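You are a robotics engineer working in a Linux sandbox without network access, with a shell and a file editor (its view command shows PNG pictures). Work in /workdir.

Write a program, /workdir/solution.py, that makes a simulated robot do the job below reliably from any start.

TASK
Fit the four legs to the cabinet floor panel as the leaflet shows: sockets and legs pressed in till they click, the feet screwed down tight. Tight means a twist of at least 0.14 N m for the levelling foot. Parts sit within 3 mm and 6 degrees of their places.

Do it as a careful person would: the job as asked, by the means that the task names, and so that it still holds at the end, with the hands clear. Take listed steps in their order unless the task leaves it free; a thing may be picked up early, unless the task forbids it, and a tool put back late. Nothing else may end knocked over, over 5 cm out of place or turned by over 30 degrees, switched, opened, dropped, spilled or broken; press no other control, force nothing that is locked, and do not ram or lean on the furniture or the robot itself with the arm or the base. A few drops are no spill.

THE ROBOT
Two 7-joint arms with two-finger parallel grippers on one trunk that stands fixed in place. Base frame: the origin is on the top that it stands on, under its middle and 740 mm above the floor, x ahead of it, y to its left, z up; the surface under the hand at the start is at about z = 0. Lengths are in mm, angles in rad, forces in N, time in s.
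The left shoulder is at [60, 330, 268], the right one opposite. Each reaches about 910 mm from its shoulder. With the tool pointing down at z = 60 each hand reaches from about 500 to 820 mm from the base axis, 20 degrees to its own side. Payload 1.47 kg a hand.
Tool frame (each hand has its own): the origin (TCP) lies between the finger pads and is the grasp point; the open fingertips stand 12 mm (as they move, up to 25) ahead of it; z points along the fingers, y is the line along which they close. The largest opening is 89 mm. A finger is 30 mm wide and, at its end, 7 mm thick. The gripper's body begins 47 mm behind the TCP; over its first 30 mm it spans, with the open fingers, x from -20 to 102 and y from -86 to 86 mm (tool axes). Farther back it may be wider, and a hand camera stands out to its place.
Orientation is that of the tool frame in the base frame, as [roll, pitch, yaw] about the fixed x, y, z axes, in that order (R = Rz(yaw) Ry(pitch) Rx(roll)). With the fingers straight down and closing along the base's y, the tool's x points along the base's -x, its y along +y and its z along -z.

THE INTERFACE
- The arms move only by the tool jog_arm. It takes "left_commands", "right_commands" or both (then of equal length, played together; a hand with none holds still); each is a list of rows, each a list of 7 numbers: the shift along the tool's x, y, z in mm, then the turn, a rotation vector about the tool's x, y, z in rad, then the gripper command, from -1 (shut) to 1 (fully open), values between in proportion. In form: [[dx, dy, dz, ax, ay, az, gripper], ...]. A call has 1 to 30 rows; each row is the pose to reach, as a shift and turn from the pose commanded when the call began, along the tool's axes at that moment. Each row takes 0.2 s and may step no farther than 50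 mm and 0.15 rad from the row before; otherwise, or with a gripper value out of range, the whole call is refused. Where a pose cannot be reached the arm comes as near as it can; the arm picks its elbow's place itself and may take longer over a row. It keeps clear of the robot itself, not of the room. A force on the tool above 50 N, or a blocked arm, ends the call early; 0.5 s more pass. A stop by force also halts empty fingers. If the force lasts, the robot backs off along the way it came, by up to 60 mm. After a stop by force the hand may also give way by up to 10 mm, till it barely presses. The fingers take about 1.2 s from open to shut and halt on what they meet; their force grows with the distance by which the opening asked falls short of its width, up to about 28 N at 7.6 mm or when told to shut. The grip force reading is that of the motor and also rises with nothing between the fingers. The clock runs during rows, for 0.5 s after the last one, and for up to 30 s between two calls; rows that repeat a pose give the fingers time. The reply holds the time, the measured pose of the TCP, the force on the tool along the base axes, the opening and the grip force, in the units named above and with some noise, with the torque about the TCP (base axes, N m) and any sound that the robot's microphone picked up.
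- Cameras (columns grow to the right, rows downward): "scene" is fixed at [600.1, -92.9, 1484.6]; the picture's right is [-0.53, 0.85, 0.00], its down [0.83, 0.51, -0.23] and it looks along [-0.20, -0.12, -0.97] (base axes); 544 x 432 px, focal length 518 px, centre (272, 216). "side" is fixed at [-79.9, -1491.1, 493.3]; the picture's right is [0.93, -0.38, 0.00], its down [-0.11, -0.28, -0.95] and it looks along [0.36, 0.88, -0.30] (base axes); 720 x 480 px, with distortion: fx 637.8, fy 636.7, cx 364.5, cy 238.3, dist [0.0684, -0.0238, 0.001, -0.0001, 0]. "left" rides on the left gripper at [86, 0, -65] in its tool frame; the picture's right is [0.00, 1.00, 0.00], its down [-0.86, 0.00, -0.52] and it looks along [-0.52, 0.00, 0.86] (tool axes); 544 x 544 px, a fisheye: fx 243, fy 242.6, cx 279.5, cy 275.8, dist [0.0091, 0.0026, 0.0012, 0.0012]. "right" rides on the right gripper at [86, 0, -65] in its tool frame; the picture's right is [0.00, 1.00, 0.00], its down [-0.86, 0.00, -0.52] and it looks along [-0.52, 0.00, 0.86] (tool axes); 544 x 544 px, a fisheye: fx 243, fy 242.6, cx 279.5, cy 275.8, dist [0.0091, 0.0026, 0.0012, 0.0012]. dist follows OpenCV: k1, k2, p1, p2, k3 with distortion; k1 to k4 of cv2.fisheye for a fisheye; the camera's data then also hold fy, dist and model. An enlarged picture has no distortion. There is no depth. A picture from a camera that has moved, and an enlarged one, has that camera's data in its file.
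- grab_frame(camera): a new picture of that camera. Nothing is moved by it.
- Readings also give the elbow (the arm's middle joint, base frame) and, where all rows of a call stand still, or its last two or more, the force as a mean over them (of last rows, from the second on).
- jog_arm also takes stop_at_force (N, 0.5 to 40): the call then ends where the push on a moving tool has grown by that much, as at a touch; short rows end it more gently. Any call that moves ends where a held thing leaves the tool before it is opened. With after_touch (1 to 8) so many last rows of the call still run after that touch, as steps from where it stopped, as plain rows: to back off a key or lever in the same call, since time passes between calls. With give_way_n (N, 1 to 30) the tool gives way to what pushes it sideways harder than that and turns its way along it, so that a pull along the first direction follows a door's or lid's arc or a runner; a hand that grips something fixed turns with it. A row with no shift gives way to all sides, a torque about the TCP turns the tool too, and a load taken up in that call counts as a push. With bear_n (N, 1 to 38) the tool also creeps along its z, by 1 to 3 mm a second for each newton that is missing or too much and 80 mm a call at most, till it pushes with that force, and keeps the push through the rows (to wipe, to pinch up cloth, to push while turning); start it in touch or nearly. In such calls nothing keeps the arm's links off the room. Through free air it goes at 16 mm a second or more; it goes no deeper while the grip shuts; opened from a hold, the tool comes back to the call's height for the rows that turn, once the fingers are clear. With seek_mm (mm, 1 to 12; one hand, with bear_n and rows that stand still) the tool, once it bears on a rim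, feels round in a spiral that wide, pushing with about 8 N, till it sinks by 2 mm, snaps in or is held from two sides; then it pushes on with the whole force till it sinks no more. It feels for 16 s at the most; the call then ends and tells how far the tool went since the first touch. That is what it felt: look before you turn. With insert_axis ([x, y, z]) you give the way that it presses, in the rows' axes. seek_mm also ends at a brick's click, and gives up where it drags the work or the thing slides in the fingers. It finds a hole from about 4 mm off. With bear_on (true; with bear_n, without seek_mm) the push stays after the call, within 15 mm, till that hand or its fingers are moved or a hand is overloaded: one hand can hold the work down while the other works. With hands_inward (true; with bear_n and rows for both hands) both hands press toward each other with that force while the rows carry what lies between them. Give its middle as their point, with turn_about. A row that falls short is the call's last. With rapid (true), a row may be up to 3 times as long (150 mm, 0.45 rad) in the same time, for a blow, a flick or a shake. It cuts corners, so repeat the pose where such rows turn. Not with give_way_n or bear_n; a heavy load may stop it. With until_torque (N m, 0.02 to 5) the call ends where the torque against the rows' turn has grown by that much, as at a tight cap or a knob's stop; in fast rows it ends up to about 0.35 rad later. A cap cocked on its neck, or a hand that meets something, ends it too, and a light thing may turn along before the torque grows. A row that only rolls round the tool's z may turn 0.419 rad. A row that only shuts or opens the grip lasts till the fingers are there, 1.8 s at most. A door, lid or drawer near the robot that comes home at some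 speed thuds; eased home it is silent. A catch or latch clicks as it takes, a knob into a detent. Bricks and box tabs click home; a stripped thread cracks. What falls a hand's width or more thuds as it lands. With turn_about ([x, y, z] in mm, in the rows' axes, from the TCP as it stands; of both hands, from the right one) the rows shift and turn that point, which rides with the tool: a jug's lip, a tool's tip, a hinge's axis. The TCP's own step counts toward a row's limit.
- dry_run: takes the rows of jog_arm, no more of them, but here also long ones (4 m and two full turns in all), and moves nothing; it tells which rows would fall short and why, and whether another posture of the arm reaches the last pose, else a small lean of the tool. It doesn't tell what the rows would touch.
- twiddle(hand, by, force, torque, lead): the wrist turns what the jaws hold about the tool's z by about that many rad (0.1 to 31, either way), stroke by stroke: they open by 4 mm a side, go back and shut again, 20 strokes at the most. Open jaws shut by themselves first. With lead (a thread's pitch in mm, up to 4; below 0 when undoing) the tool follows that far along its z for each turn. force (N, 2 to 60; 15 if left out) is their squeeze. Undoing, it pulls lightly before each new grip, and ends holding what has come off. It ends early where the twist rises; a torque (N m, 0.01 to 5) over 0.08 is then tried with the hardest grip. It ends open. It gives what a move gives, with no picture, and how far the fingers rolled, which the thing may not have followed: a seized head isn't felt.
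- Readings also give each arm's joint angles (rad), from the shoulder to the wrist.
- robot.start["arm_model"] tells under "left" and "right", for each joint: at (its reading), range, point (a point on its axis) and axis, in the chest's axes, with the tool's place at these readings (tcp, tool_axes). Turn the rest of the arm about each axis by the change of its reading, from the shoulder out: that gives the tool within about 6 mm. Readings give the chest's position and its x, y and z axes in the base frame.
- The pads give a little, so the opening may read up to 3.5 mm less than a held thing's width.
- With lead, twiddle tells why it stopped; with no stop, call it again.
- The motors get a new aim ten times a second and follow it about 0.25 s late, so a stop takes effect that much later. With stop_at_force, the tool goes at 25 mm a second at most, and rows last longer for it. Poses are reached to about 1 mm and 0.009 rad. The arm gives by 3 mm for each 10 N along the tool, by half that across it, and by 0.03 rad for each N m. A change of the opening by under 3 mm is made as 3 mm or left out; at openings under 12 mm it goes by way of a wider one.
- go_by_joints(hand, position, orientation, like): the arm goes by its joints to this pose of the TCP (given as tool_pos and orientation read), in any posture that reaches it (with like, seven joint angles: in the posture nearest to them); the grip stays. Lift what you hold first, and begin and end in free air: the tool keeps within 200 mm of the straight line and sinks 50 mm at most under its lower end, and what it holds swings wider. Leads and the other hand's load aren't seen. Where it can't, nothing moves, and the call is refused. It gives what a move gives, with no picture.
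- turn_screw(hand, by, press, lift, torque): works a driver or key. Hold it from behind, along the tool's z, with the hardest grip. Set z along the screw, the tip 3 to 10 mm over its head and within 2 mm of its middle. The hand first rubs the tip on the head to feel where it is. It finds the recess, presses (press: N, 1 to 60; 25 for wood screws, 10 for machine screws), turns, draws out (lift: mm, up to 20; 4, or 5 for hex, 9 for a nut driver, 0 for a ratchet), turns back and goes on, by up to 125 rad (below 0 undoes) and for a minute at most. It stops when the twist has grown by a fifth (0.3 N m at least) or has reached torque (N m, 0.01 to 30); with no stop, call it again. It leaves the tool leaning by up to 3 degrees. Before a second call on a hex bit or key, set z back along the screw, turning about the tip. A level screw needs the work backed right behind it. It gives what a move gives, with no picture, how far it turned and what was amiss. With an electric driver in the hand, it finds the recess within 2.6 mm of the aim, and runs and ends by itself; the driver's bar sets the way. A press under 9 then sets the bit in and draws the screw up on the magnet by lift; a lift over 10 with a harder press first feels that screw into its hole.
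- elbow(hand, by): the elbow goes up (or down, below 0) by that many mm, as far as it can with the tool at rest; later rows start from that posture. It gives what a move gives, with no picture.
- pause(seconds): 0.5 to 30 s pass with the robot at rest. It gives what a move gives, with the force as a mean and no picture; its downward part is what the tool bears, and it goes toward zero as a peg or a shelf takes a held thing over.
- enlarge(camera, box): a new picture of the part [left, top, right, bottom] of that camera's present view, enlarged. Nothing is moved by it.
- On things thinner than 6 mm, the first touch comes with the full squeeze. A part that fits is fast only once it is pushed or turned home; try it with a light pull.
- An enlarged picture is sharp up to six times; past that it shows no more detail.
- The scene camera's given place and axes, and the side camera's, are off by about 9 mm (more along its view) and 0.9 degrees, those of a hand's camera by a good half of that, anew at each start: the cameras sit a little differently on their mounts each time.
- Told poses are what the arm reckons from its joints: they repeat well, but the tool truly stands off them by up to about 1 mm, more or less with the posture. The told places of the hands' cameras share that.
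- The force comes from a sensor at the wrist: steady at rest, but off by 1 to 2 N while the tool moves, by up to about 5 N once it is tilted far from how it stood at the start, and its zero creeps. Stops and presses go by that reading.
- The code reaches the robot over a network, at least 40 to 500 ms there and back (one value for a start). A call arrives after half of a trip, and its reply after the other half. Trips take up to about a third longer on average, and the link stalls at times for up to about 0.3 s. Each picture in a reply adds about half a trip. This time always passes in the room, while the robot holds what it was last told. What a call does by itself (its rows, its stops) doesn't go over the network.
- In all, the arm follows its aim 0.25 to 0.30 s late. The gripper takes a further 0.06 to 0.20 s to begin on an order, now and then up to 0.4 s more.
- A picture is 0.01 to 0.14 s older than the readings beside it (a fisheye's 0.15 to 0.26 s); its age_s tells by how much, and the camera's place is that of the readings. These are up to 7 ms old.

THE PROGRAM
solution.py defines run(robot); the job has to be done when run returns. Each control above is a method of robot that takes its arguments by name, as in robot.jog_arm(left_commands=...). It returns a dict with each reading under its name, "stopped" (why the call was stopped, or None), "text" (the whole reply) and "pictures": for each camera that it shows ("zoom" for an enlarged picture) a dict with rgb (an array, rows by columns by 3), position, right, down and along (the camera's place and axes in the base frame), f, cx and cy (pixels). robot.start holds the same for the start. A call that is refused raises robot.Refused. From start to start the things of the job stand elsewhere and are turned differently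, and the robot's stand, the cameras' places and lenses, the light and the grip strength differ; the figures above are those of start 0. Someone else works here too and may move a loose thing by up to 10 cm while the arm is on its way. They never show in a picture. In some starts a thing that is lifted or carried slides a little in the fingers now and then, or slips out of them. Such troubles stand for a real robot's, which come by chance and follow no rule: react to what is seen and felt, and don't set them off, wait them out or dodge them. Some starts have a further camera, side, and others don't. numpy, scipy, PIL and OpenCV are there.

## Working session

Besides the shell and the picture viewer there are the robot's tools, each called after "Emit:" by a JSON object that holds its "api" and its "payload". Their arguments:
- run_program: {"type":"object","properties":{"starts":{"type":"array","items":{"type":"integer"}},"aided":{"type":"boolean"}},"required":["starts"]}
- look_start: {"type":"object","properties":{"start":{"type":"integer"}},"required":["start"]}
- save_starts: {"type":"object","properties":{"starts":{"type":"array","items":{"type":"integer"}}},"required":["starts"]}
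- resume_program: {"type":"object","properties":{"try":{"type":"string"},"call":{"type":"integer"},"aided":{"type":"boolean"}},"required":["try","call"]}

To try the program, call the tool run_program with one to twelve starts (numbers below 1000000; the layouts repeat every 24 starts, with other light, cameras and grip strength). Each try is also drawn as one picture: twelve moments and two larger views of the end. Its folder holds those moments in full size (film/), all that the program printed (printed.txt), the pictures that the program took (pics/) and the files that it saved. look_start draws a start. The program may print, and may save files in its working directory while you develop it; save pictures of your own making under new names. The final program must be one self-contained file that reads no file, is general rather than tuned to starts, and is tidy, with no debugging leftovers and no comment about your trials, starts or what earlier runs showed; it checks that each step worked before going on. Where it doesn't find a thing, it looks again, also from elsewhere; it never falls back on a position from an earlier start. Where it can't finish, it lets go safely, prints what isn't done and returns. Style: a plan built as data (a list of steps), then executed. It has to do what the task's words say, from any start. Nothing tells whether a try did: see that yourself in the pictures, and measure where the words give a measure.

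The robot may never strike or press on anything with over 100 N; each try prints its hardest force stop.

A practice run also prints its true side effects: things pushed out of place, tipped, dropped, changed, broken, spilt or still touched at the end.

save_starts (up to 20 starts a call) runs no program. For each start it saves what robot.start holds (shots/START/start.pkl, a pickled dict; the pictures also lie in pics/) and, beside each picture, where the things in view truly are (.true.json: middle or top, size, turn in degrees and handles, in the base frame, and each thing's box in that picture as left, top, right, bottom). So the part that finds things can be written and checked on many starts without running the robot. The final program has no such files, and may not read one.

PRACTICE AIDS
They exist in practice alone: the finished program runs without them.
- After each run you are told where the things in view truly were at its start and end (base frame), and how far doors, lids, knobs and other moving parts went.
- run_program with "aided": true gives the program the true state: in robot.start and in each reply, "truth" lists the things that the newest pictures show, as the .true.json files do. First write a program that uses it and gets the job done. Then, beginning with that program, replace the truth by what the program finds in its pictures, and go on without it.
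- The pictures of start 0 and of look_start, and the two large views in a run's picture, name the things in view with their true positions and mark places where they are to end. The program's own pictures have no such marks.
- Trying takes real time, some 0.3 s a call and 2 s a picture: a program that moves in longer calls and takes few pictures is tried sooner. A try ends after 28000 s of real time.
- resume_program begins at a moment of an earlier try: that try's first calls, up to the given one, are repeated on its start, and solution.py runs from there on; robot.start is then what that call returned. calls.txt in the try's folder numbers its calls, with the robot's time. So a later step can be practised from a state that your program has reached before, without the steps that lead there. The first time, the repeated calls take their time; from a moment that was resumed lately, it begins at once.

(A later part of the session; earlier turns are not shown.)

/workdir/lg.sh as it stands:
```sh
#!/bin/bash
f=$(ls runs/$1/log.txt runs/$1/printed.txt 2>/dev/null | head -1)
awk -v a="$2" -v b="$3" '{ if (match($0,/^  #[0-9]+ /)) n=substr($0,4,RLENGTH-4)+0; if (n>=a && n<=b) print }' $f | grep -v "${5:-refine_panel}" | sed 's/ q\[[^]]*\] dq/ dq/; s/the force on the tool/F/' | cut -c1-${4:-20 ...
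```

Emit:
{"api": "run_program", "payload": {"starts": [41,39,64,65,67,49,53,68,50,52,54,55], "aided": true}}

```text
start 41: the program ran to its end; ended at 390 s after 227 calls; force stops 0; side effects: none; picture: runs/023_start41/film.png
truly, at the start (base frame, mm): cabinet floor panel middle [356.0, 95.0, 9.0], turned -90.0 degrees; corner socket middle [267.0, 441.0, 22.0], turned 11.0 degrees; threaded leg middle [609.0, 533.0, 16.0], turned 35.0 degrees; levelling foot middle [437.0, 411.0, 20.0], turned -107.0 degrees; corner socket middle [163.0, -234.0, 22.0], turned -96.0 degrees; threaded leg middle [504.0, -318.0, 16.0], turned -74.0 degrees; levelling foot middle [107.0, -41.0, 20.0], turned 137.0 degrees; corner socket middle [239.0, 527.0, 22.0], turned -175.0 degrees; threaded leg middle [424.0, 505.0, 16.0], turned 18.0 degrees; levelling foot middle [252.0, 610.0, 20.0], turned -166.0 degrees; corner socket middle [324.0, -433.0, 22.0], turned 159.0 degrees; threaded leg middle [307.0, -229.0, 16.0], turned 90.0 degrees; levelling foot middle [402.0, -276.0, 20.0], turned -164.0 degrees; leaflet middle [642.0, 199.0, 133.0], turned -101.0 degrees
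truly, at the end (base frame, mm): cabinet floor panel middle [356.0, 95.0, 9.0], turned -90.0 degrees; corner socket middle [271.0, 270.0, 28.0], turned -18.0 degrees; threaded leg middle [271.0, 270.0, 76.0], turned -60.0 degrees; levelling foot middle [437.0, 410.0, 20.0], turned -106.0 degrees; corner socket middle [271.0, -80.0, 28.0], turned -142.0 degrees; threaded leg middle [441.0, -80.0, 76.0], turned -32.0 degrees; levelling foot middle [107.0, -41.0, 20.0], turned 137.0 degrees; corner socket middle [441.0, 270.0, 28.0], turned 113.0 degrees; threaded leg middle [440.0, 452.0, 16.0], turned 109.0 degrees; levelling foot middle [252.0, 610.0, 20.0], turned -166.0 degrees; corner socket middle [441.0, -80.0, 28.0], turned -96.0 degrees; threaded leg middle [271.0, -80.0, 76.0], turned 26.0 degrees; levelling foot middle [402.0, -276.0, 20.0], turned -164.0 degrees
#156 press in leg 1: a leg has slipped out of the left hand
#226 press in leg 4: no leg can be brought to hole 4
#226 press in leg 4: no leg can be brought to hole 4
#226 press in leg 4: no leg can be brought to hole 4
#226 press in leg 4: no leg can be brought to hole 4
#226 press in leg 4: no leg can be brought to hole 4
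#226 press in leg 4: no leg can be brought to hole 4
#226 press in leg 4: no leg can be brought to hole 4
#226 press in leg 4: no leg can be brought to hole 4
#226 press in leg 4: no leg can be brought to hole 4
#226 press in leg 4: no leg can be brought to hole 4
#227 Not done: press in leg 4; screw down foot 1; screw down foot 2; screw down foot 3; screw down foot 4; take the hands away

start 39: the program ran to its end; ended at 2117 s after 711 calls; force stops 0; side effects: none; picture: runs/023_start39/film.png
truly, at the start (base frame, mm): cabinet floor panel middle [371.0, -337.0, 9.0], turned 38.0 degrees; corner socket middle [209.0, -113.0, 22.0], turned -137.0 degrees; threaded leg middle [289.0, -34.0, 16.0], turned -95.0 degrees; levelling foot middle [60.0, 87.0, 20.0], turned 140.0 degrees; corner socket middle [599.0, -535.0, 22.0], turned -9.0 degrees; threaded leg middle [763.0, -515.0, 16.0], turned -42.0 degrees; levelling foot middle [672.0, -604.0, 20.0], turned 65.0 degrees; corner socket middle [7.0, -208.0, 22.0], turned -4.0 degrees; threaded leg middle [173.0, 181.0, 16.0], turned 1.0 degrees; levelling foot middle [163.0, 3.0, 20.0], turned -51.0 degrees; corner socket middle [642.0, -441.0, 22.0], turned -75.0 degrees; threaded leg middle [486.0, -549.0, 16.0], turned -49.0 degrees; levelling foot middle [906.0, -319.0, 20.0], turned -142.0 degrees; leaflet middle [539.0, 20.0, 133.0], turned -48.0 degrees
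truly, at the end (base frame, mm): cabinet floor panel middle [371.0, -337.0, 9.0], turned 38.0 degrees; corner socket middle [457.0, -162.0, 28.0], turned -125.0 degrees; threaded leg middle [457.0, -162.0, 76.0], turned -170.0 degrees; levelling foot middle [181.0, -378.0, 121.0], turned 85.0 degrees; corner socket middle [285.0, -512.0, 28.0], turned -36.0 degrees; threaded leg middle [562.0, -297.0, 76.0], turned -87.0 degrees; levelling foot middle [285.0, -512.0, 121.0], turned 76.0 degrees; corner socket middle [181.0, -378.0, 28.0], turned -20.0 degrees; threaded leg middle [181.0, -378.0, 76.0], turned 0.0 degrees; levelling foot middle [457.0, -162.0, 121.0], turned -87.0 degrees; corner socket middle [562.0, -297.0, 28.0], turned -61.0 degrees; threaded leg middle [285.0, -512.0, 76.0], turned -42.0 degrees; levelling foot middle [562.0, -297.0, 121.0], turned -90.0 degrees; leaflet middle [539.0, 20.0, 133.0], turned -48.0 degrees
#252 press in leg 4: the leg has to be taken in another way
#540 screw down foot 2: the foot in hole 2 is not fast
#610 screw down foot 3: the fingers did not get round the foot
#668 screw down foot 4: the foot has to be taken in another way

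start 64: the program ran to its end; ended at 1152 s after 450 calls; force stops 0; side effects: none; picture: runs/023_start64/film.png
truly, at the start (base frame, mm): cabinet floor panel middle [366.0, -249.0, 9.0], turned -90.0 degrees; corner socket middle [235.0, 111.0, 22.0], turned -122.0 degrees; threaded leg middle [384.0, 246.0, 16.0], turned 26.0 degrees; levelling foot middle [436.0, 59.0, 20.0], turned -115.0 degrees; corner socket middle [226.0, -535.0, 22.0], turned 149.0 degrees; threaded leg middle [350.0, -601.0, 16.0], turned -30.0 degrees; levelling foot middle [250.0, -721.0, 20.0], turned -102.0 degrees; corner socket middle [324.0, 104.0, 22.0], turned -79.0 degrees; threaded leg middle [146.0, -12.0, 16.0], turned 39.0 degrees; levelling foot middle [565.0, 185.0, 20.0], turned 128.0 degrees; corner socket middle [244.0, -628.0, 22.0], turned -101.0 degrees; threaded leg middle [554.0, -603.0, 16.0], turned 167.0 degrees; levelling foot middle [105.0, -650.0, 20.0], turned 62.0 degrees; leaflet middle [624.0, -163.0, 133.0], turned -89.0 degrees; carpenter pencil middle [737.0, 249.0, 4.0], turned -104.0 degrees
truly, at the end (base frame, mm): cabinet floor panel middle [367.0, -248.0, 9.0], turned -90.0 degrees; corner socket middle [281.0, -73.0, 28.0], turned -159.0 degrees; threaded leg middle [281.0, -73.0, 76.0], turned -62.0 degrees; levelling foot middle [451.0, -73.0, 121.0], turned -122.0 degrees; corner socket middle [282.0, -423.0, 28.0], turned 178.0 degrees; threaded leg middle [282.0, -423.0, 76.0], turned -35.0 degrees; levelling foot middle [452.0, -423.0, 121.0], turned -44.0 degrees; corner socket middle [451.0, -73.0, 28.0], turned -112.0 degrees; threaded leg middle [451.0, -73.0, 76.0], turned 49.0 degrees; levelling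 foot middle [281.0, -73.0, 121.0], turned 38.0 degrees; corner socket middle [452.0, -423.0, 28.0], turned 22.0 degrees; threaded leg middle [452.0, -423.0, 76.0], turned -70.0 degrees; levelling foot middle [282.0, -423.0, 121.0], turned 141.0 degrees
#113 press in socket 3: a socket has slipped out of the right hand
#173 press in leg 1: the panel is not where it was

start 65: the program ran to its end; ended at 963 s after 403 calls; force stops 0; side effects: none; picture: runs/023_start65/film.png
truly, at the start (base frame, mm): cabinet floor panel middle [356.0, 95.0, 9.0], turned -90.0 degrees; corner socket middle [267.0, 441.0, 22.0], turned 11.0 degrees; threaded leg middle [608.0, 533.0, 16.0], turned 35.0 degrees; levelling foot middle [437.0, 411.0, 20.0], turned -107.0 degrees; corner socket middle [163.0, -234.0, 22.0], turned -96.0 degrees; threaded leg middle [505.0, -317.0, 16.0], turned -74.0 degrees; levelling foot middle [107.0, -41.0, 20.0], turned 137.0 degrees; corner socket middle [239.0, 527.0, 22.0], turned -175.0 degrees; threaded leg middle [424.0, 505.0, 16.0], turned 18.0 degrees; levelling foot middle [252.0, 610.0, 20.0], turned -166.0 degrees; corner socket middle [325.0, -433.0, 22.0], turned 159.0 degrees; threaded leg middle [307.0, -229.0, 16.0], turned 90.0 degrees; levelling foot middle [402.0, -276.0, 20.0], turned -164.0 degrees; leaflet middle [642.0, 200.0, 133.0], turned -101.0 degrees
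truly, at the end (base frame, mm): cabinet floor panel middle [355.0, 94.0, 9.0], turned -90.0 degrees; corner socket middle [270.0, 269.0, 28.0], turned -36.0 degrees; threaded leg middle [440.0, 270.0, 76.0], turned 30.0 degrees; levelling foot middle [440.0, 270.0, 121.0], turned -138.0 degrees; corner socket middle [271.0, -81.0, 28.0], turned -142.0 degrees; threaded leg middle [441.0, -80.0, 76.0], turned -34.0 degrees; levelling foot middle [271.0, -81.0, 121.0], turned 50.0 degrees; corner socket middle [440.0, 270.0, 28.0], turned 116.0 degrees; threaded leg middle [270.0, 269.0, 76.0], turned -34.0 degrees; levelling foot middle [270.0, 269.0, 121.0], turned 76.0 degrees; corner socket middle [441.0, -80.0, 28.0], turned -117.0 degrees; threaded leg middle [271.0, -81.0, 76.0], turned -34.0 degrees; levelling foot middle [441.0, -80.0, 121.0], turned -144.0 degrees

start 67: the program ran to its end; ended at 958 s after 412 calls; force stops 0; side effects: none; picture: runs/023_start67/film.png
truly, at the start (base frame, mm): cabinet floor panel middle [359.0, 108.0, 9.0], turned -89.0 degrees; corner socket middle [89.0, 216.0, 22.0], turned 88.0 degrees; threaded leg middle [451.0, 611.0, 16.0], turned 173.0 degrees; levelling foot middle [482.0, 411.0, 20.0], turned 81.0 degrees; corner socket middle [129.0, 50.0, 22.0], turned -146.0 degrees; threaded leg middle [422.0, -280.0, 16.0], turned -77.0 degrees; levelling foot middle [200.0, -286.0, 20.0], turned -54.0 degrees; corner socket middle [178.0, 587.0, 22.0], turned -27.0 degrees; threaded leg middle [193.0, 466.0, 16.0], turned 97.0 degrees; levelling foot middle [337.0, 486.0, 20.0], turned -22.0 degrees; corner socket middle [92.0, -165.0, 22.0], turned -126.0 degrees; threaded leg middle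 [339.0, -245.0, 16.0], turned 58.0 degrees; levelling foot middle [544.0, -295.0, 20.0], turned -5.0 degrees; leaflet middle [655.0, 173.0, 133.0], turned -94.0 degrees
truly, at the end (base frame, mm): cabinet floor panel middle [359.0, 108.0, 9.0], turned -89.0 degrees; corner socket middle [272.0, 282.0, 28.0], turned 163.0 degrees; threaded leg middle [442.0, 284.0, 76.0], turned 42.0 degrees; levelling foot middle [442.0, 284.0, 121.0], turned 72.0 degrees; corner socket middle [446.0, -66.0, 28.0], turned -148.0 degrees; threaded leg middle [446.0, -66.0, 76.0], turned 48.0 degrees; levelling foot middle [276.0, -68.0, 121.0], turned 25.0 degrees; corner socket middle [442.0, 284.0, 28.0], turned -130.0 degrees; threaded leg middle [272.0, 282.0, 76.0], turned -26.0 degrees; levelling foot middle [272.0, 282.0, 121.0], turned -63.0 degrees; corner socket middle [276.0, -68.0, 28.0], turned -142.0 degrees; threaded leg middle [276.0, -68.0, 76.0], turned -32.0 degrees; levelling foot middle [446.0, -66.0, 121.0], turned 36.0 degrees

start 49: the program ran to its end; ended at 1074 s after 418 calls; force stops 0; side effects: none; picture: runs/023_start49/film.png
truly, at the start (base frame, mm): cabinet floor panel middle [316.0, 300.0, 9.0], turned -93.0 degrees; corner socket middle [-25.0, 624.0, 22.0], turned -47.0 degrees; threaded leg middle [288.0, 661.0, 16.0], turned -65.0 degrees; levelling foot middle [80.0, 552.0, 20.0], turned 171.0 degrees; corner socket middle [37.0, 131.0, 22.0], turned -98.0 degrees; threaded leg middle [434.0, -14.0, 16.0], turned -119.0 degrees; levelling foot middle [558.0, -80.0, 20.0], turned 38.0 degrees; corner socket middle [471.0, 602.0, 22.0], turned 103.0 degrees; threaded leg middle [186.0, 605.0, 16.0],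 turned -106.0 degrees; levelling foot middle [273.0, 781.0, 20.0], turned -71.0 degrees; corner socket middle [122.0, -78.0, 22.0], turned 88.0 degrees; threaded leg middle [311.0, -115.0, 16.0], turned 2.0 degrees; levelling foot middle [256.0, -37.0, 20.0], turned 38.0 degrees; leaflet middle [618.0, 207.0, 133.0], turned -87.0 degrees; tape measure middle [691.0, -212.0, 17.0], turned -65.0 degrees
truly, at the end (base frame, mm): cabinet floor panel middle [315.0, 301.0, 9.0], turned -93.0 degrees; corner socket middle [239.0, 480.0, 28.0], turned -156.0 degrees; threaded leg middle [409.0, 471.0, 76.0], turned 21.0 degrees; levelling foot middle [239.0, 480.0, 121.0], turned 171.0 degrees; corner socket middle [222.0, 130.0, 28.0], turned -14.0 degrees; threaded leg middle [392.0, 122.0, 76.0], turned -54.0 degrees; levelling foot middle [392.0, 122.0, 121.0], turned 5.0 degrees; corner socket middle [409.0, 471.0, 28.0], turned 98.0 degrees; threaded leg middle [239.0, 480.0, 76.0], turned 38.0 degrees; levelling foot middle [409.0, 471.0, 121.0], turned -102.0 degrees; corner socket middle [392.0, 122.0, 28.0], turned 128.0 degrees; threaded leg middle [222.0, 130.0, 76.0], turned -56.0 degrees; levelling foot middle [222.0, 130.0, 121.0], turned 80.0 degrees

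start 53: the program ran to its end; ended at 977 s after 423 calls; force stops 0; side effects: none; picture: runs/023_start53/film.png
truly, at the start (base frame, mm): cabinet floor panel middle [366.0, 92.0, 9.0], turned -88.0 degrees; corner socket middle [275.0, 408.0, 22.0], turned 37.0 degrees; threaded leg middle [399.0, 421.0, 16.0], turned -117.0 degrees; levelling foot middle [495.0, 568.0, 20.0], turned 155.0 degrees; corner socket middle [196.0, -350.0, 22.0], turned -59.0 degrees; threaded leg middle [285.0, -224.0, 16.0], turned -17.0 degrees; levelling foot middle [368.0, -385.0, 20.0], turned -179.0 degrees; corner socket middle [79.0, 120.0, 22.0], turned 131.0 degrees; threaded leg middle [309.0, 585.0, 16.0], turned -149.0 degrees; levelling foot middle [528.0, 391.0, 20.0], turned 38.0 degrees; corner socket middle [68.0, -118.0, 22.0], turned 178.0 degrees; threaded leg middle [393.0, -260.0, 16.0], turned 148.0 degrees; levelling foot middle [536.0, -328.0, 20.0], turned 5.0 degrees; leaflet middle [627.0, -8.0, 133.0], turned -88.0 degrees
truly, at the end (base frame, mm): cabinet floor panel middle [367.0, 94.0, 9.0], turned -88.0 degrees; corner socket middle [446.0, 272.0, 28.0], turned -9.0 degrees; threaded leg middle [446.0, 272.0, 76.0], turned -62.0 degrees; levelling foot middle [276.0, 266.0, 121.0], turned 113.0 degrees; corner socket middle [458.0, -78.0, 28.0], turned -150.0 degrees; threaded leg middle [288.0, -83.0, 76.0], turned 42.0 degrees; levelling foot middle [288.0, -83.0, 121.0], turned -114.0 degrees; corner socket middle [276.0, 266.0, 28.0], turned 55.0 degrees; threaded leg middle [276.0, 266.0, 76.0], turned -20.0 degrees; levelling foot middle [446.0, 272.0, 121.0], turned 14.0 degrees; corner socket middle [288.0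, -83.0, 28.0], turned 119.0 degrees; threaded leg middle [458.0, -78.0, 76.0], turned -146.0 degrees; levelling foot middle [458.0, -78.0, 121.0], turned 60.0 degrees

start 68: the program ran to its end; ended at 957 s after 421 calls; force stops 0; side effects: none; picture: runs/023_start68/film.png
truly, at the start (base frame, mm): cabinet floor panel middle [409.0, 314.0, 9.0], turned 134.0 degrees; corner socket middle [614.0, 512.0, 22.0], turned -68.0 degrees; threaded leg middle [689.0, 342.0, 16.0], turned -127.0 degrees; levelling foot middle [500.0, 578.0, 20.0], turned -160.0 degrees; corner socket middle [90.0, -47.0, 22.0], turned 112.0 degrees; threaded leg middle [182.0, 77.0, 16.0], turned 32.0 degrees; levelling foot middle [404.0, -148.0, 20.0], turned 80.0 degrees; corner socket middle [584.0, 417.0, 22.0], turned -125.0 degrees; threaded leg middle [817.0, 411.0, 16.0], turned 123.0 degrees; levelling foot middle [721.0, 568.0, 20.0], turned 104.0 degrees; corner socket middle [59.0, 92.0, 22.0], turned -35.0 degrees; threaded leg middle [228.0, -77.0, 16.0], turned 64.0 degrees; levelling foot middle [374.0, -28.0, 20.0], turned -71.0 degrees; leaflet middle [693.0, 36.0, 133.0], turned -128.0 degrees
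truly, at the end (base frame, mm): cabinet floor panel middle [376.0, 305.0, 9.0], turned 125.0 degrees; corner socket middle [346.0, 497.0, 28.0], turned -66.0 degrees; threaded leg middle [546.0, 209.0, 76.0], turned 26.0 degrees; levelling foot middle [346.0, 497.0, 121.0], turned -172.0 degrees; corner socket middle [406.0, 113.0, 28.0], turned 128.0 degrees; threaded leg middle [207.0, 400.0, 76.0], turned -49.0 degrees; levelling foot middle [406.0, 113.0, 121.0], turned 110.0 degrees; corner socket middle [546.0, 209.0, 28.0], turned -162.0 degrees; threaded leg middle [346.0, 497.0, 76.0], turned 41.0 degrees; levelling foot middle [546.0, 209.0, 121.0], turned 33.0 degrees; corner socket middle [207.0, 400.0, 28.0], turned -106.0 degrees; threaded leg middle [406.0, 113.0, 76.0], turned -53.0 degrees; levelling foot middle [207.0, 400.0, 121.0], turned -49.0 degrees; tape measure middle [338.0, -427.0, 17.0], turned -110.0 degrees

start 50: the program ran to its end; ended at 966 s after 412 calls; force stops 0; side effects: none; picture: runs/023_start50/film.png
truly, at the start (base frame, mm): cabinet floor panel middle [290.0, 300.0, 9.0], turned -90.0 degrees; corner socket middle [36.0, 541.0, 22.0], turned -2.0 degrees; threaded leg middle [436.0, 711.0, 16.0], turned -65.0 degrees; levelling foot middle [131.0, 792.0, 20.0], turned -129.0 degrees; corner socket middle [37.0, 188.0, 22.0], turned 67.0 degrees; threaded leg middle [221.0, -38.0, 16.0], turned 167.0 degrees; levelling foot middle [293.0, -179.0, 20.0], turned 42.0 degrees; corner socket middle [226.0, 724.0, 22.0], turned 79.0 degrees; threaded leg middle [433.0, 554.0, 16.0], turned -68.0 degrees; levelling foot middle [7.0, 637.0, 20.0], turned 153.0 degrees; corner socket middle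 [475.0, -166.0, 22.0], turned 130.0 degrees; threaded leg middle [260.0, 23.0, 16.0], turned -1.0 degrees; levelling foot middle [440.0, -37.0, 20.0], turned -144.0 degrees; tape measure middle [691.0, -212.0, 17.0], turned -65.0 degrees; leaflet middle [644.0, 351.0, 133.0], turned -96.0 degrees
truly, at the end (base frame, mm): cabinet floor panel middle [290.0, 300.0, 9.0], turned -90.0 degrees; corner socket middle [204.0, 475.0, 28.0], turned -22.0 degrees; threaded leg middle [204.0, 475.0, 76.0], turned 30.0 degrees; levelling foot middle [374.0, 476.0, 121.0], turned 141.0 degrees; corner socket middle [205.0, 125.0, 28.0], turned -167.0 degrees; threaded leg middle [205.0, 125.0, 76.0], turned -63.0 degrees; levelling foot middle [205.0, 125.0, 121.0], turned 25.0 degrees; corner socket middle [374.0, 476.0, 28.0], turned 21.0 degrees; threaded leg middle [374.0, 476.0, 76.0], turned 51.0 degrees; levelling foot middle [204.0, 475.0, 121.0], turned 85.0 degrees; corner socket middle [375.0, 126.0, 28.0], turned 158.0 degrees; threaded leg middle [375.0, 126.0, 76.0], turned -35.0 degrees; levelling foot middle [375.0, 126.0, 121.0], turned -126.0 degrees

start 52: the program ran to its end; ended at 1018 s after 406 calls; force stops 0; side effects: none; picture: runs/023_start52/film.png
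truly, at the start (base frame, mm): cabinet floor panel middle [353.0, 154.0, 9.0], turned -92.0 degrees; corner socket middle [547.0, 438.0, 22.0], turned -36.0 degrees; threaded leg middle [138.0, 152.0, 16.0], turned -70.0 degrees; levelling foot middle [276.0, 513.0, 20.0], turned -47.0 degrees; corner socket middle [98.0, -216.0, 22.0], turned 57.0 degrees; threaded leg middle [561.0, -164.0, 16.0], turned -158.0 degrees; levelling foot middle [382.0, -145.0, 20.0], turned -107.0 degrees; corner socket middle [392.0, 477.0, 22.0], turned -99.0 degrees; threaded leg middle [449.0, 569.0, 16.0], turned 4.0 degrees; levelling foot middle [169.0, 577.0, 20.0], turned -19.0 degrees; corner socket middle [319.0, -263.0, 22.0], turned 110.0 degrees; threaded leg middle [212.0, -302.0, 16.0], turned -20.0 degrees; levelling foot middle [228.0, -122.0, 20.0], turned -86.0 degrees; leaflet middle [672.0, 158.0, 133.0], turned -93.0 degrees
truly, at the end (base frame, mm): cabinet floor panel middle [354.0, 155.0, 9.0], turned -92.0 degrees; corner socket middle [444.0, 327.0, 28.0], turned -32.0 degrees; threaded leg middle [263.0, -17.0, 76.0], turned -83.0 degrees; levelling foot middle [444.0, 327.0, 121.0], turned -111.0 degrees; corner socket middle [263.0, -17.0, 28.0], turned 38.0 degrees; threaded leg middle [433.0, -23.0, 76.0], turned -93.0 degrees; levelling foot middle [433.0, -23.0, 121.0], turned -90.0 degrees; corner socket middle [274.0, 332.0, 28.0], turned -132.0 degrees; threaded leg middle [444.0, 327.0, 76.0], turned -83.0 degrees; levelling foot middle [274.0, 332.0, 121.0], turned -94.0 degrees; corner socket middle [433.0, -23.0, 28.0], turned 134.0 degrees; threaded leg middle [274.0, 332.0, 76.0], turned -41.0 degrees; levelling foot middle [263.0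, -17.0, 121.0], turned -103.0 degrees

start 54: the program ran to its end; ended at 1012 s after 443 calls; force stops 0; side effects: none; picture: runs/023_start54/film.png
truly, at the start (base frame, mm): cabinet floor panel middle [283.0, 304.0, 9.0], turned -90.0 degrees; corner socket middle [96.0, 516.0, 22.0], turned 79.0 degrees; threaded leg middle [170.0, 682.0, 16.0], turned 53.0 degrees; levelling foot middle [311.0, 590.0, 20.0], turned 98.0 degrees; corner socket middle [456.0, -54.0, 22.0], turned 156.0 degrees; threaded leg middle [269.0, -150.0, 16.0], turned -165.0 degrees; levelling foot middle [142.0, 4.0, 20.0], turned -1.0 degrees; corner socket middle [408.0, 626.0, 22.0], turned -153.0 degrees; threaded leg middle [6.0, 727.0, 16.0], turned 176.0 degrees; levelling foot middle [-1.0, 557.0, 20.0], turned -143.0 degrees; corner socket middle [130.0, -132.0, 22.0], turned -6.0 degrees; threaded leg middle [471.0, 116.0, 16.0], turned -107.0 degrees; levelling foot middle [290.0, 9.0, 20.0], turned -45.0 degrees; leaflet middle [620.0, 271.0, 133.0], turned -89.0 degrees
truly, at the end (base frame, mm): cabinet floor panel middle [281.0, 304.0, 9.0], turned -90.0 degrees; corner socket middle [195.0, 479.0, 28.0], turned 52.0 degrees; threaded leg middle [365.0, 480.0, 76.0], turned -12.0 degrees; levelling foot middle [365.0, 480.0, 121.0], turned 37.0 degrees; corner socket middle [197.0, 129.0, 28.0], turned 160.0 degrees; threaded leg middle [197.0, 129.0, 76.0], turned 18.0 degrees; levelling foot middle [197.0, 129.0, 121.0], turned -38.0 degrees; corner socket middle [365.0, 480.0, 28.0], turned -178.0 degrees; threaded leg middle [195.0, 479.0, 76.0], turned 27.0 degrees; levelling foot middle [195.0, 479.0, 121.0], turned 126.0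 degrees; corner socket middle [367.0, 130.0, 28.0], turned -41.0 degrees; threaded leg middle [367.0, 130.0, 76.0], turned -77.0 degrees; levelling foot middle [367.0, 130.0, 121.0], turned -42.0 degrees
#77 press in socket 1: the fingers did not get round the socket
#247 press in leg 4: a leg has slipped out of the left hand

start 55: the program ran to its end; ended at 1069 s after 422 calls; force stops 0; side effects: none; picture: runs/023_start55/film.png
truly, at the start (base frame, mm): cabinet floor panel middle [343.0, 269.0, 9.0], turned -91.0 degrees; corner socket middle [78.0, 465.0, 22.0], turned -70.0 degrees; threaded leg middle [216.0, 757.0, 16.0], turned -37.0 degrees; levelling foot middle [376.0, 576.0, 20.0], turned -86.0 degrees; corner socket middle [126.0, 175.0, 22.0], turned -159.0 degrees; threaded leg middle [606.0, 17.0, 16.0], turned -20.0 degrees; levelling foot middle [300.0, -43.0, 20.0], turned -94.0 degrees; corner socket middle [236.0, 608.0, 22.0], turned -52.0 degrees; threaded leg middle [562.0, 616.0, 16.0], turned 12.0 degrees; levelling foot middle [375.0, 727.0, 20.0], turned 144.0 degrees; corner socket middle [304.0, -122.0, 22.0], turned 90.0 degrees; threaded leg middle [462.0, -83.0, 16.0], turned -176.0 degrees; levelling foot middle [129.0, -87.0, 20.0], turned 64.0 degrees; leaflet middle [643.0, 351.0, 133.0], turned -91.0 degrees
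truly, at the end (base frame, mm): cabinet floor panel middle [342.0, 270.0, 9.0], turned -91.0 degrees; corner socket middle [260.0, 446.0, 28.0], turned -117.0 degrees; threaded leg middle [260.0, 446.0, 76.0], turned 25.0 degrees; levelling foot middle [430.0, 443.0, 121.0], turned -149.0 degrees; corner socket middle [254.0, 96.0, 28.0], turned -50.0 degrees; threaded leg middle [424.0, 93.0, 76.0], turned -48.0 degrees; levelling foot middle [424.0, 93.0, 121.0], turned -62.0 degrees; corner socket middle [430.0, 443.0, 28.0], turned -109.0 degrees; threaded leg middle [430.0, 443.0, 76.0], turned 17.0 degrees; levelling foot middle [260.0, 446.0, 121.0], turned 130.0 degrees; corner socket middle [424.0, 93.0, 28.0], turned 115.0 degrees; threaded leg middle [254.0, 96.0, 76.0], turned -63.0 degrees; levelling foot middle [254.0, 96.0, 121.0], turned 63.0 degrees
#241 press in leg 4: the leg has to be taken in another way
```

```bash
cd /workdir && export OMP_NUM_THREADS=1 OPENBLAS_NUM_THREADS=1 && python3 dg.py 023 | cut -c1-230; ./lg.sh 023_start68 409 421 260 xxx
```

```text
## 023_start39 done 17/17 #711 visits 2 stops 2 softbear 3 refused 2 seat 0.9/0.91 0.1/0.83 0.3/0.96 0.3/0.92 1.2/0.30 0.2/0.51 1.0/0.61 1.0/0.41 -0.5/0.60 2.2/0.55 -0.5/0.62 -0.5/0.68 -0.7/0.67
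      #139 t271 jog r [ 283.7 -510.8   49.6] tilt2 w40.9 F[-1.4, 0.4, 1.0] {'bear_n': 38.0, 'seek_mm': 5} he first touch=[-1.9, 0.8, -11.7] heard=snap STOP stopped in row 3 (
    #252 press in leg 4: the leg has to be taken in another way
      #343 t767 twi r [ 181.7 -377.6  149.5] tilt2 w56.8 F[-0.1, -0.6, 0.6] {'by': np.float64(1.5000000000000002), 'torque': 0.22} fingers rolled=0.0 strokes=0 STOP the wrist has no room to roll
      #357 t849 twi r [ 180.6 -377.8  147.1] tilt0 w56.3 F[-0.3, 0.2, 0.6] {'by': np.float64(0.6500000000000001), 'torque': 0.22} fingers rolled=0.0 strokes=0 STOP the wrist has no room to roll
      #360 t855 twi r [ 180.6 -377.8  147.2] tilt0 w56.0 F[0.0, 0.1, 0.8] {'by': np.float64(0.6500000000000001), 'torque': 0.22} fingers rolled=0.0 strokes=0 STOP the wrist has no room to roll
      #363 t860 twi r [ 180.6 -377.8  147.2] tilt0 w56.3 F[0.1, -0.2, 0.6] {'by': np.float64(0.6500000000000001), 'torque': 0.22} fingers rolled=0.0 strokes=0 STOP the wrist has no room to roll
      #366 t866 twi r [ 180.5 -377.8  147.3] tilt0 w56.3 F[0.2, -0.2, 1.1] {'by': np.float64(0.6500000000000001), 'torque': 0.22} fingers rolled=0.0 strokes=0 STOP the wrist has no room to roll
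      #369 t872 twi r [ 180.6 -377.8  147.5] tilt0 w56.3 F[0.0, -0.3, 1.1] {'by': np.float64(0.6500000000000001), 'torque': 0.22} fingers rolled=0.0 strokes=0 STOP the wrist has no room to roll
      #372 t878 twi r [ 180.6 -377.8  147.7] tilt0 w56.3 F[-0.3, 0.0, 0.9] {'by': np.float64(0.6500000000000001), 'torque': 0.22} fingers rolled=0.0 strokes=0 STOP the wrist has no room to roll
      #375 t883 twi r [ 180.6 -378.   147.8] tilt0 w56.3 F[0.0, 0.6, 1.1] {'by': np.float64(0.6500000000000001), 'torque': 0.22} fingers rolled=0.0 strokes=0 STOP the wrist has no room to roll
      #378 t889 twi r [ 180.7 -377.9  148. ] tilt0 w56.3 F[-0.3, 0.2, 1.0] {'by': np.float64(0.6500000000000001), 'torque': 0.22} fingers rolled=0.0 strokes=0 STOP the wrist has no room to roll
      #381 t895 twi r [ 180.6 -377.9  147.6] tilt0 w56.3 F[-0.3, 0.0, 0.8] {'by': np.float64(0.6500000000000001), 'torque': 0.22} fingers rolled=0.0 strokes=0 STOP the wrist has no room to roll
      #384 t901 twi r [ 180.6 -377.9  147.8] tilt1 w56.3 F[-0.4, -0.1, 0.8] {'by': np.float64(0.6500000000000001), 'torque': 0.22} fingers rolled=0.0 strokes=0 STOP the wrist has no room to roll
      #387 t906 twi r [ 180.6 -377.8  147.9] tilt1 w56.3 F[-0.4, -0.2, 0.9] {'by': np.float64(0.7000000000000001), 'torque': 0.22} fingers rolled=0.0 strokes=0 STOP the wrist has no room to roll
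      #390 t912 twi r [ 180.6 -377.8  147.9] tilt1 w56.0 F[0.2, -0.3, 0.5] {'by': np.float64(0.7000000000000001), 'torque': 0.22} fingers rolled=0.0 strokes=0 STOP the wrist has no room to roll
      #394 t919 twi r [ 180.8 -378.1  145.2] tilt0 w56.3 F[0.0, -0.1, 0.9] {'by': np.float64(0.6500000000000001), 'torque': 0.22} fingers rolled=0.0 strokes=0 STOP the wrist has no room to roll
      #397 t925 twi r [ 180.8 -378.   145.4] tilt0 w56.3 F[0.0, -0.2, 0.9] {'by': np.float64(0.6500000000000001), 'torque': 0.22} fingers rolled=0.0 strokes=0 STOP the wrist has no room to roll
      #400 t931 twi r [ 180.8 -378.   145.5] tilt0 w56.3 F[-0.3, -0.1, 0.8] {'by': np.float64(0.6500000000000001), 'torque': 0.22} fingers rolled=0.0 strokes=0 STOP the wrist has no room to roll
      #403 t936 twi r [ 180.7 -377.9  145.6] tilt0 w56.3 F[-0.3, -0.2, 0.8] {'by': np.float64(0.6500000000000001), 'torque': 0.22} fingers rolled=0.0 strokes=0 STOP the wrist has no room to roll
      #406 t942 twi r [ 180.7 -377.9  145.7] tilt0 w56.3 F[-0.5, -0.1, 0.8] {'by': np.float64(0.6500000000000001), 'torque': 0.22} fingers rolled=0.0 strokes=0 STOP the wrist has no room to roll
      #409 t948 twi r [ 180.7 -377.9  145.8] tilt0 w56.3 F[-0.4, -0.2, 1.0] {'by': np.float64(0.6500000000000001), 'torque': 0.22} fingers rolled=0.0 strokes=0 STOP the wrist has no room to roll
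      #412 t954 twi r [ 181.  -378.1  144.8] tilt0 w56.3 F[-0.5, -0.1, 0.8] {'by': np.float64(0.6500000000000001), 'torque': 0.22} fingers rolled=0.0 strokes=0 STOP the wrist has no room to roll
      #415 t960 twi r [ 181. -378.  145.] tilt0 w56.3 F[-0.5, -0.3, 0.8] {'by': np.float64(0.6500000000000001), 'torque': 0.22} fingers rolled=0.0 strokes=0 STOP the wrist has no room to roll
      #418 t966 twi r [ 181.  -378.   145.1] tilt0 w56.3 F[-0.2, -0.6, 0.6] {'by': np.float64(0.6500000000000001), 'torque': 0.22} fingers rolled=0.0 strokes=0 STOP the wrist has no room to roll
      #421 t972 twi r [ 181.  -377.9  145.4] tilt0 w56.3 F[-0.4, -0.5, 0.6] {'by': np.float64(0.6500000000000001), 'torque': 0.22} fingers rolled=0.0 strokes=0 STOP the wrist has no room to roll
## 023_start41 done 11/17 #227 visits 1 stops 0 softbear 0 refused 0 seat 0.2/0.88 0.1/0.89 0.3/0.95 0.2/0.95 -0.3/0.52 0.2/0.41 0.4/0.52
      #154 t250 jog l [438.5 509.7 127.8] tilt45 w0.0 F[0.0, -0.2, -0.1]  STOP stopped in row 5 (left hand): the held thing left the tool
    #156 press in leg 1: a leg has slipped out of the left hand
    #226 press in leg 4: no leg can be brought to hole 4
    #227 Not done: press in leg 4; screw down foot 1; screw down foot 2; screw down foot 3; screw down foot 4; take the hands away
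## 023_start49 done 17/17 #418 visits 0 stops 0 softbear 2 refused 3 seat 0.3/0.93 0.2/0.95 0.7/0.93 0.6/0.96 0.7/0.49 0.9/0.56 0.7/0.60 0.4/0.51 -0.1/0.67 -1.0/0.65 -1.2/0.70 -0.6/0.64
## 023_start50 done 17/17 #412 visits 0 stops 1 softbear 2 refused 0 seat 0.2/0.85 0.1/0.92 0.0/0.94 0.5/0.93 1.0/0.59 0.7/0.37 0.7/0.61 0.6/0.53 -0.6/0.68 -0.6/0.58 -0.8/0.55 -1.0/0.65
      #107 t175 jog r [210.4 127.3  48.7] tilt14 w41.7 F[-0.4, -1.1, 1.4] {'bear_n': 38.0, 'seek_mm': 5} he first touch=[-0.9, -1.7, -14.3] heard=snap STOP stopped in row 3 (
## 023_start52 done 17/17 #406 visits 0 stops 0 softbear 1 refused 0 seat 0.5/0.89 0.2/0.88 0.9/0.96 0.7/0.92 0.5/0.54 0.8/0.54 0.4/0.52 1.2/0.60 -0.7/0.67 -0.9/0.62 -1.3/0.47 -0.8/0.62
    #375    find_hold (0.2s) end [ 0.03  0.   38.62] d [-0.26  0.35  2.01] tilt 2.7 sup 0.53 hits 25
## 023_start53 done 17/17 #423 visits 0 stops 0 softbear 4 refused 2 seat 0.8/0.94 0.3/0.92 0.5/0.91 1.0/0.95 0.4/0.38 0.4/0.61 0.6/0.50 0.2/0.43 -0.7/0.71 -0.4/0.64 -0.7/0.64 -0.6/0.69
## 023_start54 done 17/17 #443 visits 1 stops 0 softbear 0 refused 0 seat 0.3/0.94 0.2/0.94 0.2/0.93 0.5/0.94 0.6/0.66 1.0/0.54 0.4/0.62 0.5/0.59 -0.7/0.68 -0.5/0.66 -0.8/0.67 -1.0/0.67
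    #77 press in socket 1: the fingers did not get round the socket
    #199    find_hold (0.1s) end [-53.81   0.    30.59] d [-0.95  0.31  0.09] tilt 0.8 sup 0.52 hits 25
      #245 t413 go_ l [198.3 682.1 125.7] tilt40 w0.0 F[0.3, 0.4, 0.5]  dq1.04 dp125.4 heard=thud STOP stopped (left hand): the held thing left the tool
    #247 press in leg 4: a leg has slipped out of the left hand
## 023_start55 done 17/17 #422 visits 0 stops 1 softbear 1 refused 0 seat 0.1/0.92 0.4/0.93 0.4/0.96 0.4/0.95 0.4/0.51 0.3/0.53 0.0/0.49 0.2/0.45 -0.4/0.67 -0.5/0.64 -0.4/0.56 -0.7/0.62
    #241 press in leg 4: the leg has to be taken in another way
## 023_start64 done 17/17 #450 visits 2 stops 0 softbear 3 refused 0 seat 0.1/0.92 0.0/0.95 0.6/0.92 0.3/0.96 0.9/0.50 0.3/0.43 0.5/0.35 -0.0/0.40 -1.0/0.69 -0.9/0.63 -0.8/0.70 -0.4/0.64
      #111 t206 jog r [ 244.3 -628.2  144.3] tilt0 w29.6 F[0.3, 0.0, -0.1]  STOP stopped in row 6 (right hand): the held thing left the tool
    #113 press in socket 3: a socket has slipped out of the right hand
    #173 press in leg 1: the panel is not where it was
## 023_start65 done 17/17 #403 visits 1 stops 0 softbear 5 refused 0 seat 0.4/0.90 0.4/0.88 0.2/0.95 0.2/0.86 0.4/0.58 0.6/0.48 0.3/0.65 0.7/0.48 -0.5/0.69 -0.8/0.70 -1.2/0.73 -1.0/0.70
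      #99 t160 jog l [279.6 -87.4  53.7] tilt29 w41.9 F[-0.8, -0.2, -1.2] {'bear_n': 38.0, 'seek_mm': 5} he first touch=[-0.3, 0.8, -10.9] heard=snap STOP stopped in row 3 (l
    #231    find_hold (0.3s) end [-54.76   0.    30.47] d [ 0.    0.55 -1.28] tilt -0.5 sup 0.54 hits 26
## 023_start67 done 17/17 #412 visits 1 stops 0 softbear 0 refused 2 seat 0.2/0.90 0.5/0.88 0.9/0.92 0.3/0.94 0.7/0.57 0.2/0.51 0.1/0.26 0.4/0.59 -0.7/0.66 -0.4/0.63 -0.3/0.65 -1.3/0.67
    #184    find_hold (0.1s) end [35.71  0.   58.6 ] d [-4.68  0.53  3.38] tilt -3.3 sup 0.62 hits 37
## 023_start68 done 17/17 #421 visits 1 stops 0 softbear 2 refused 0 seat 0.1/0.98 0.2/0.77 1.1/0.91 0.8/0.92 0.9/0.42 0.4/0.33 0.4/0.51 0.6/0.46 -0.5/0.68 -0.7/0.64 -1.4/0.59 -1.0/0.60
      #83 t132 jog r [232.8 372.7  50.9] tilt33 w42.3 F[-0.6, -4.4, 2.5] {'bear_n': 38.0, 'seek_mm': 5} he first touch=[0.0, -3.0, -15.5] heard=snap STOP stopped in row 3 (ri
      #201 t326 jog r [481.2 120.4  90.8] tilt30 w32.4 F[-1.9, -0.9, 0.1] {'bear_n': 38.0, 'seek_mm': 5} he first touch=[-0.6, -1.6, -25.7] heard=snap STOP stopped in row 3 (
  #409 t922 twi l [346.3 498.9 142.8] tilt1 w70.5 F[-0.8, -0.1, 0.4] {'by': 2.0, 'torque': 0.22} q[-0.26 -0.35 -0.28  2.63 -0.11  0.86 -0.2 ] fingers rolled=2.007 strokes=2
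  #410 t924 jog l [346.7 498.4 142.6] tilt1 w70.5 F[-0.9, -0.3, 0.3] 
  #411 t933 twi l [345.1 498.4 142.7] tilt1 w70.5 F[-0.5, -0.2, 0.1] {'by': 2.0, 'torque': 0.22} q[-0.26 -0.35 -0.28  2.63 -0.12  0.87 -0.2 ] fingers rolled=2.007 strokes=2
  #412 t935 jog l [345.4 498.3 142.3] tilt1 w70.5 F[-0.8, -0.6, 0.1] 
  #413 t935 jog l [347.  500.1 139.9] tilt0 w70.5 F[-0.7, -0.3, 0.2] 
  #414 t950 twi l [346.  498.1 140.3] tilt1 w70.5 F[-0.3, 0.0, 0.0] {'by': 2.0, 'torque': 0.22} q[-0.53 -0.34  0.01  2.65 -0.01  0.84  1.48] fingers rolled=0.716 strokes=2 STOP the twist at the wrist rose to the torque asked for
  #415 t951 jog l [345.3 498.1 234.7] tilt1 w70.5 F[-0.7, -0.2, -0.2] 
  #416 t952 jog l [345.8 498.3 235.2] tilt1 w88.8 F[-0.7, -0.3, -0.1] 
  #418 pic 55 left
    refine_panel (0.1s) (410.5,315.0,135.3) moved 7.4 sup 0.17 hits 103
  #420 pic 56 scene
    refine_panel (0.1s) (375.7,305.8,124.8) moved 8.6 sup 0.85 hits 547
    seat_error (0.0s) -1.0 sup 0.60
    notice (0.1s)  | loose  doubts 8
Done: screw down foot 4
== take the hands away (call 420, real 886s)
  #421 t957 go_ l [ 77.6 580.7 312.5] tilt0 w88.8 F[-0.6, -0.2, 0.2]  dq0.02 dp1.2
Done: take the hands away
```

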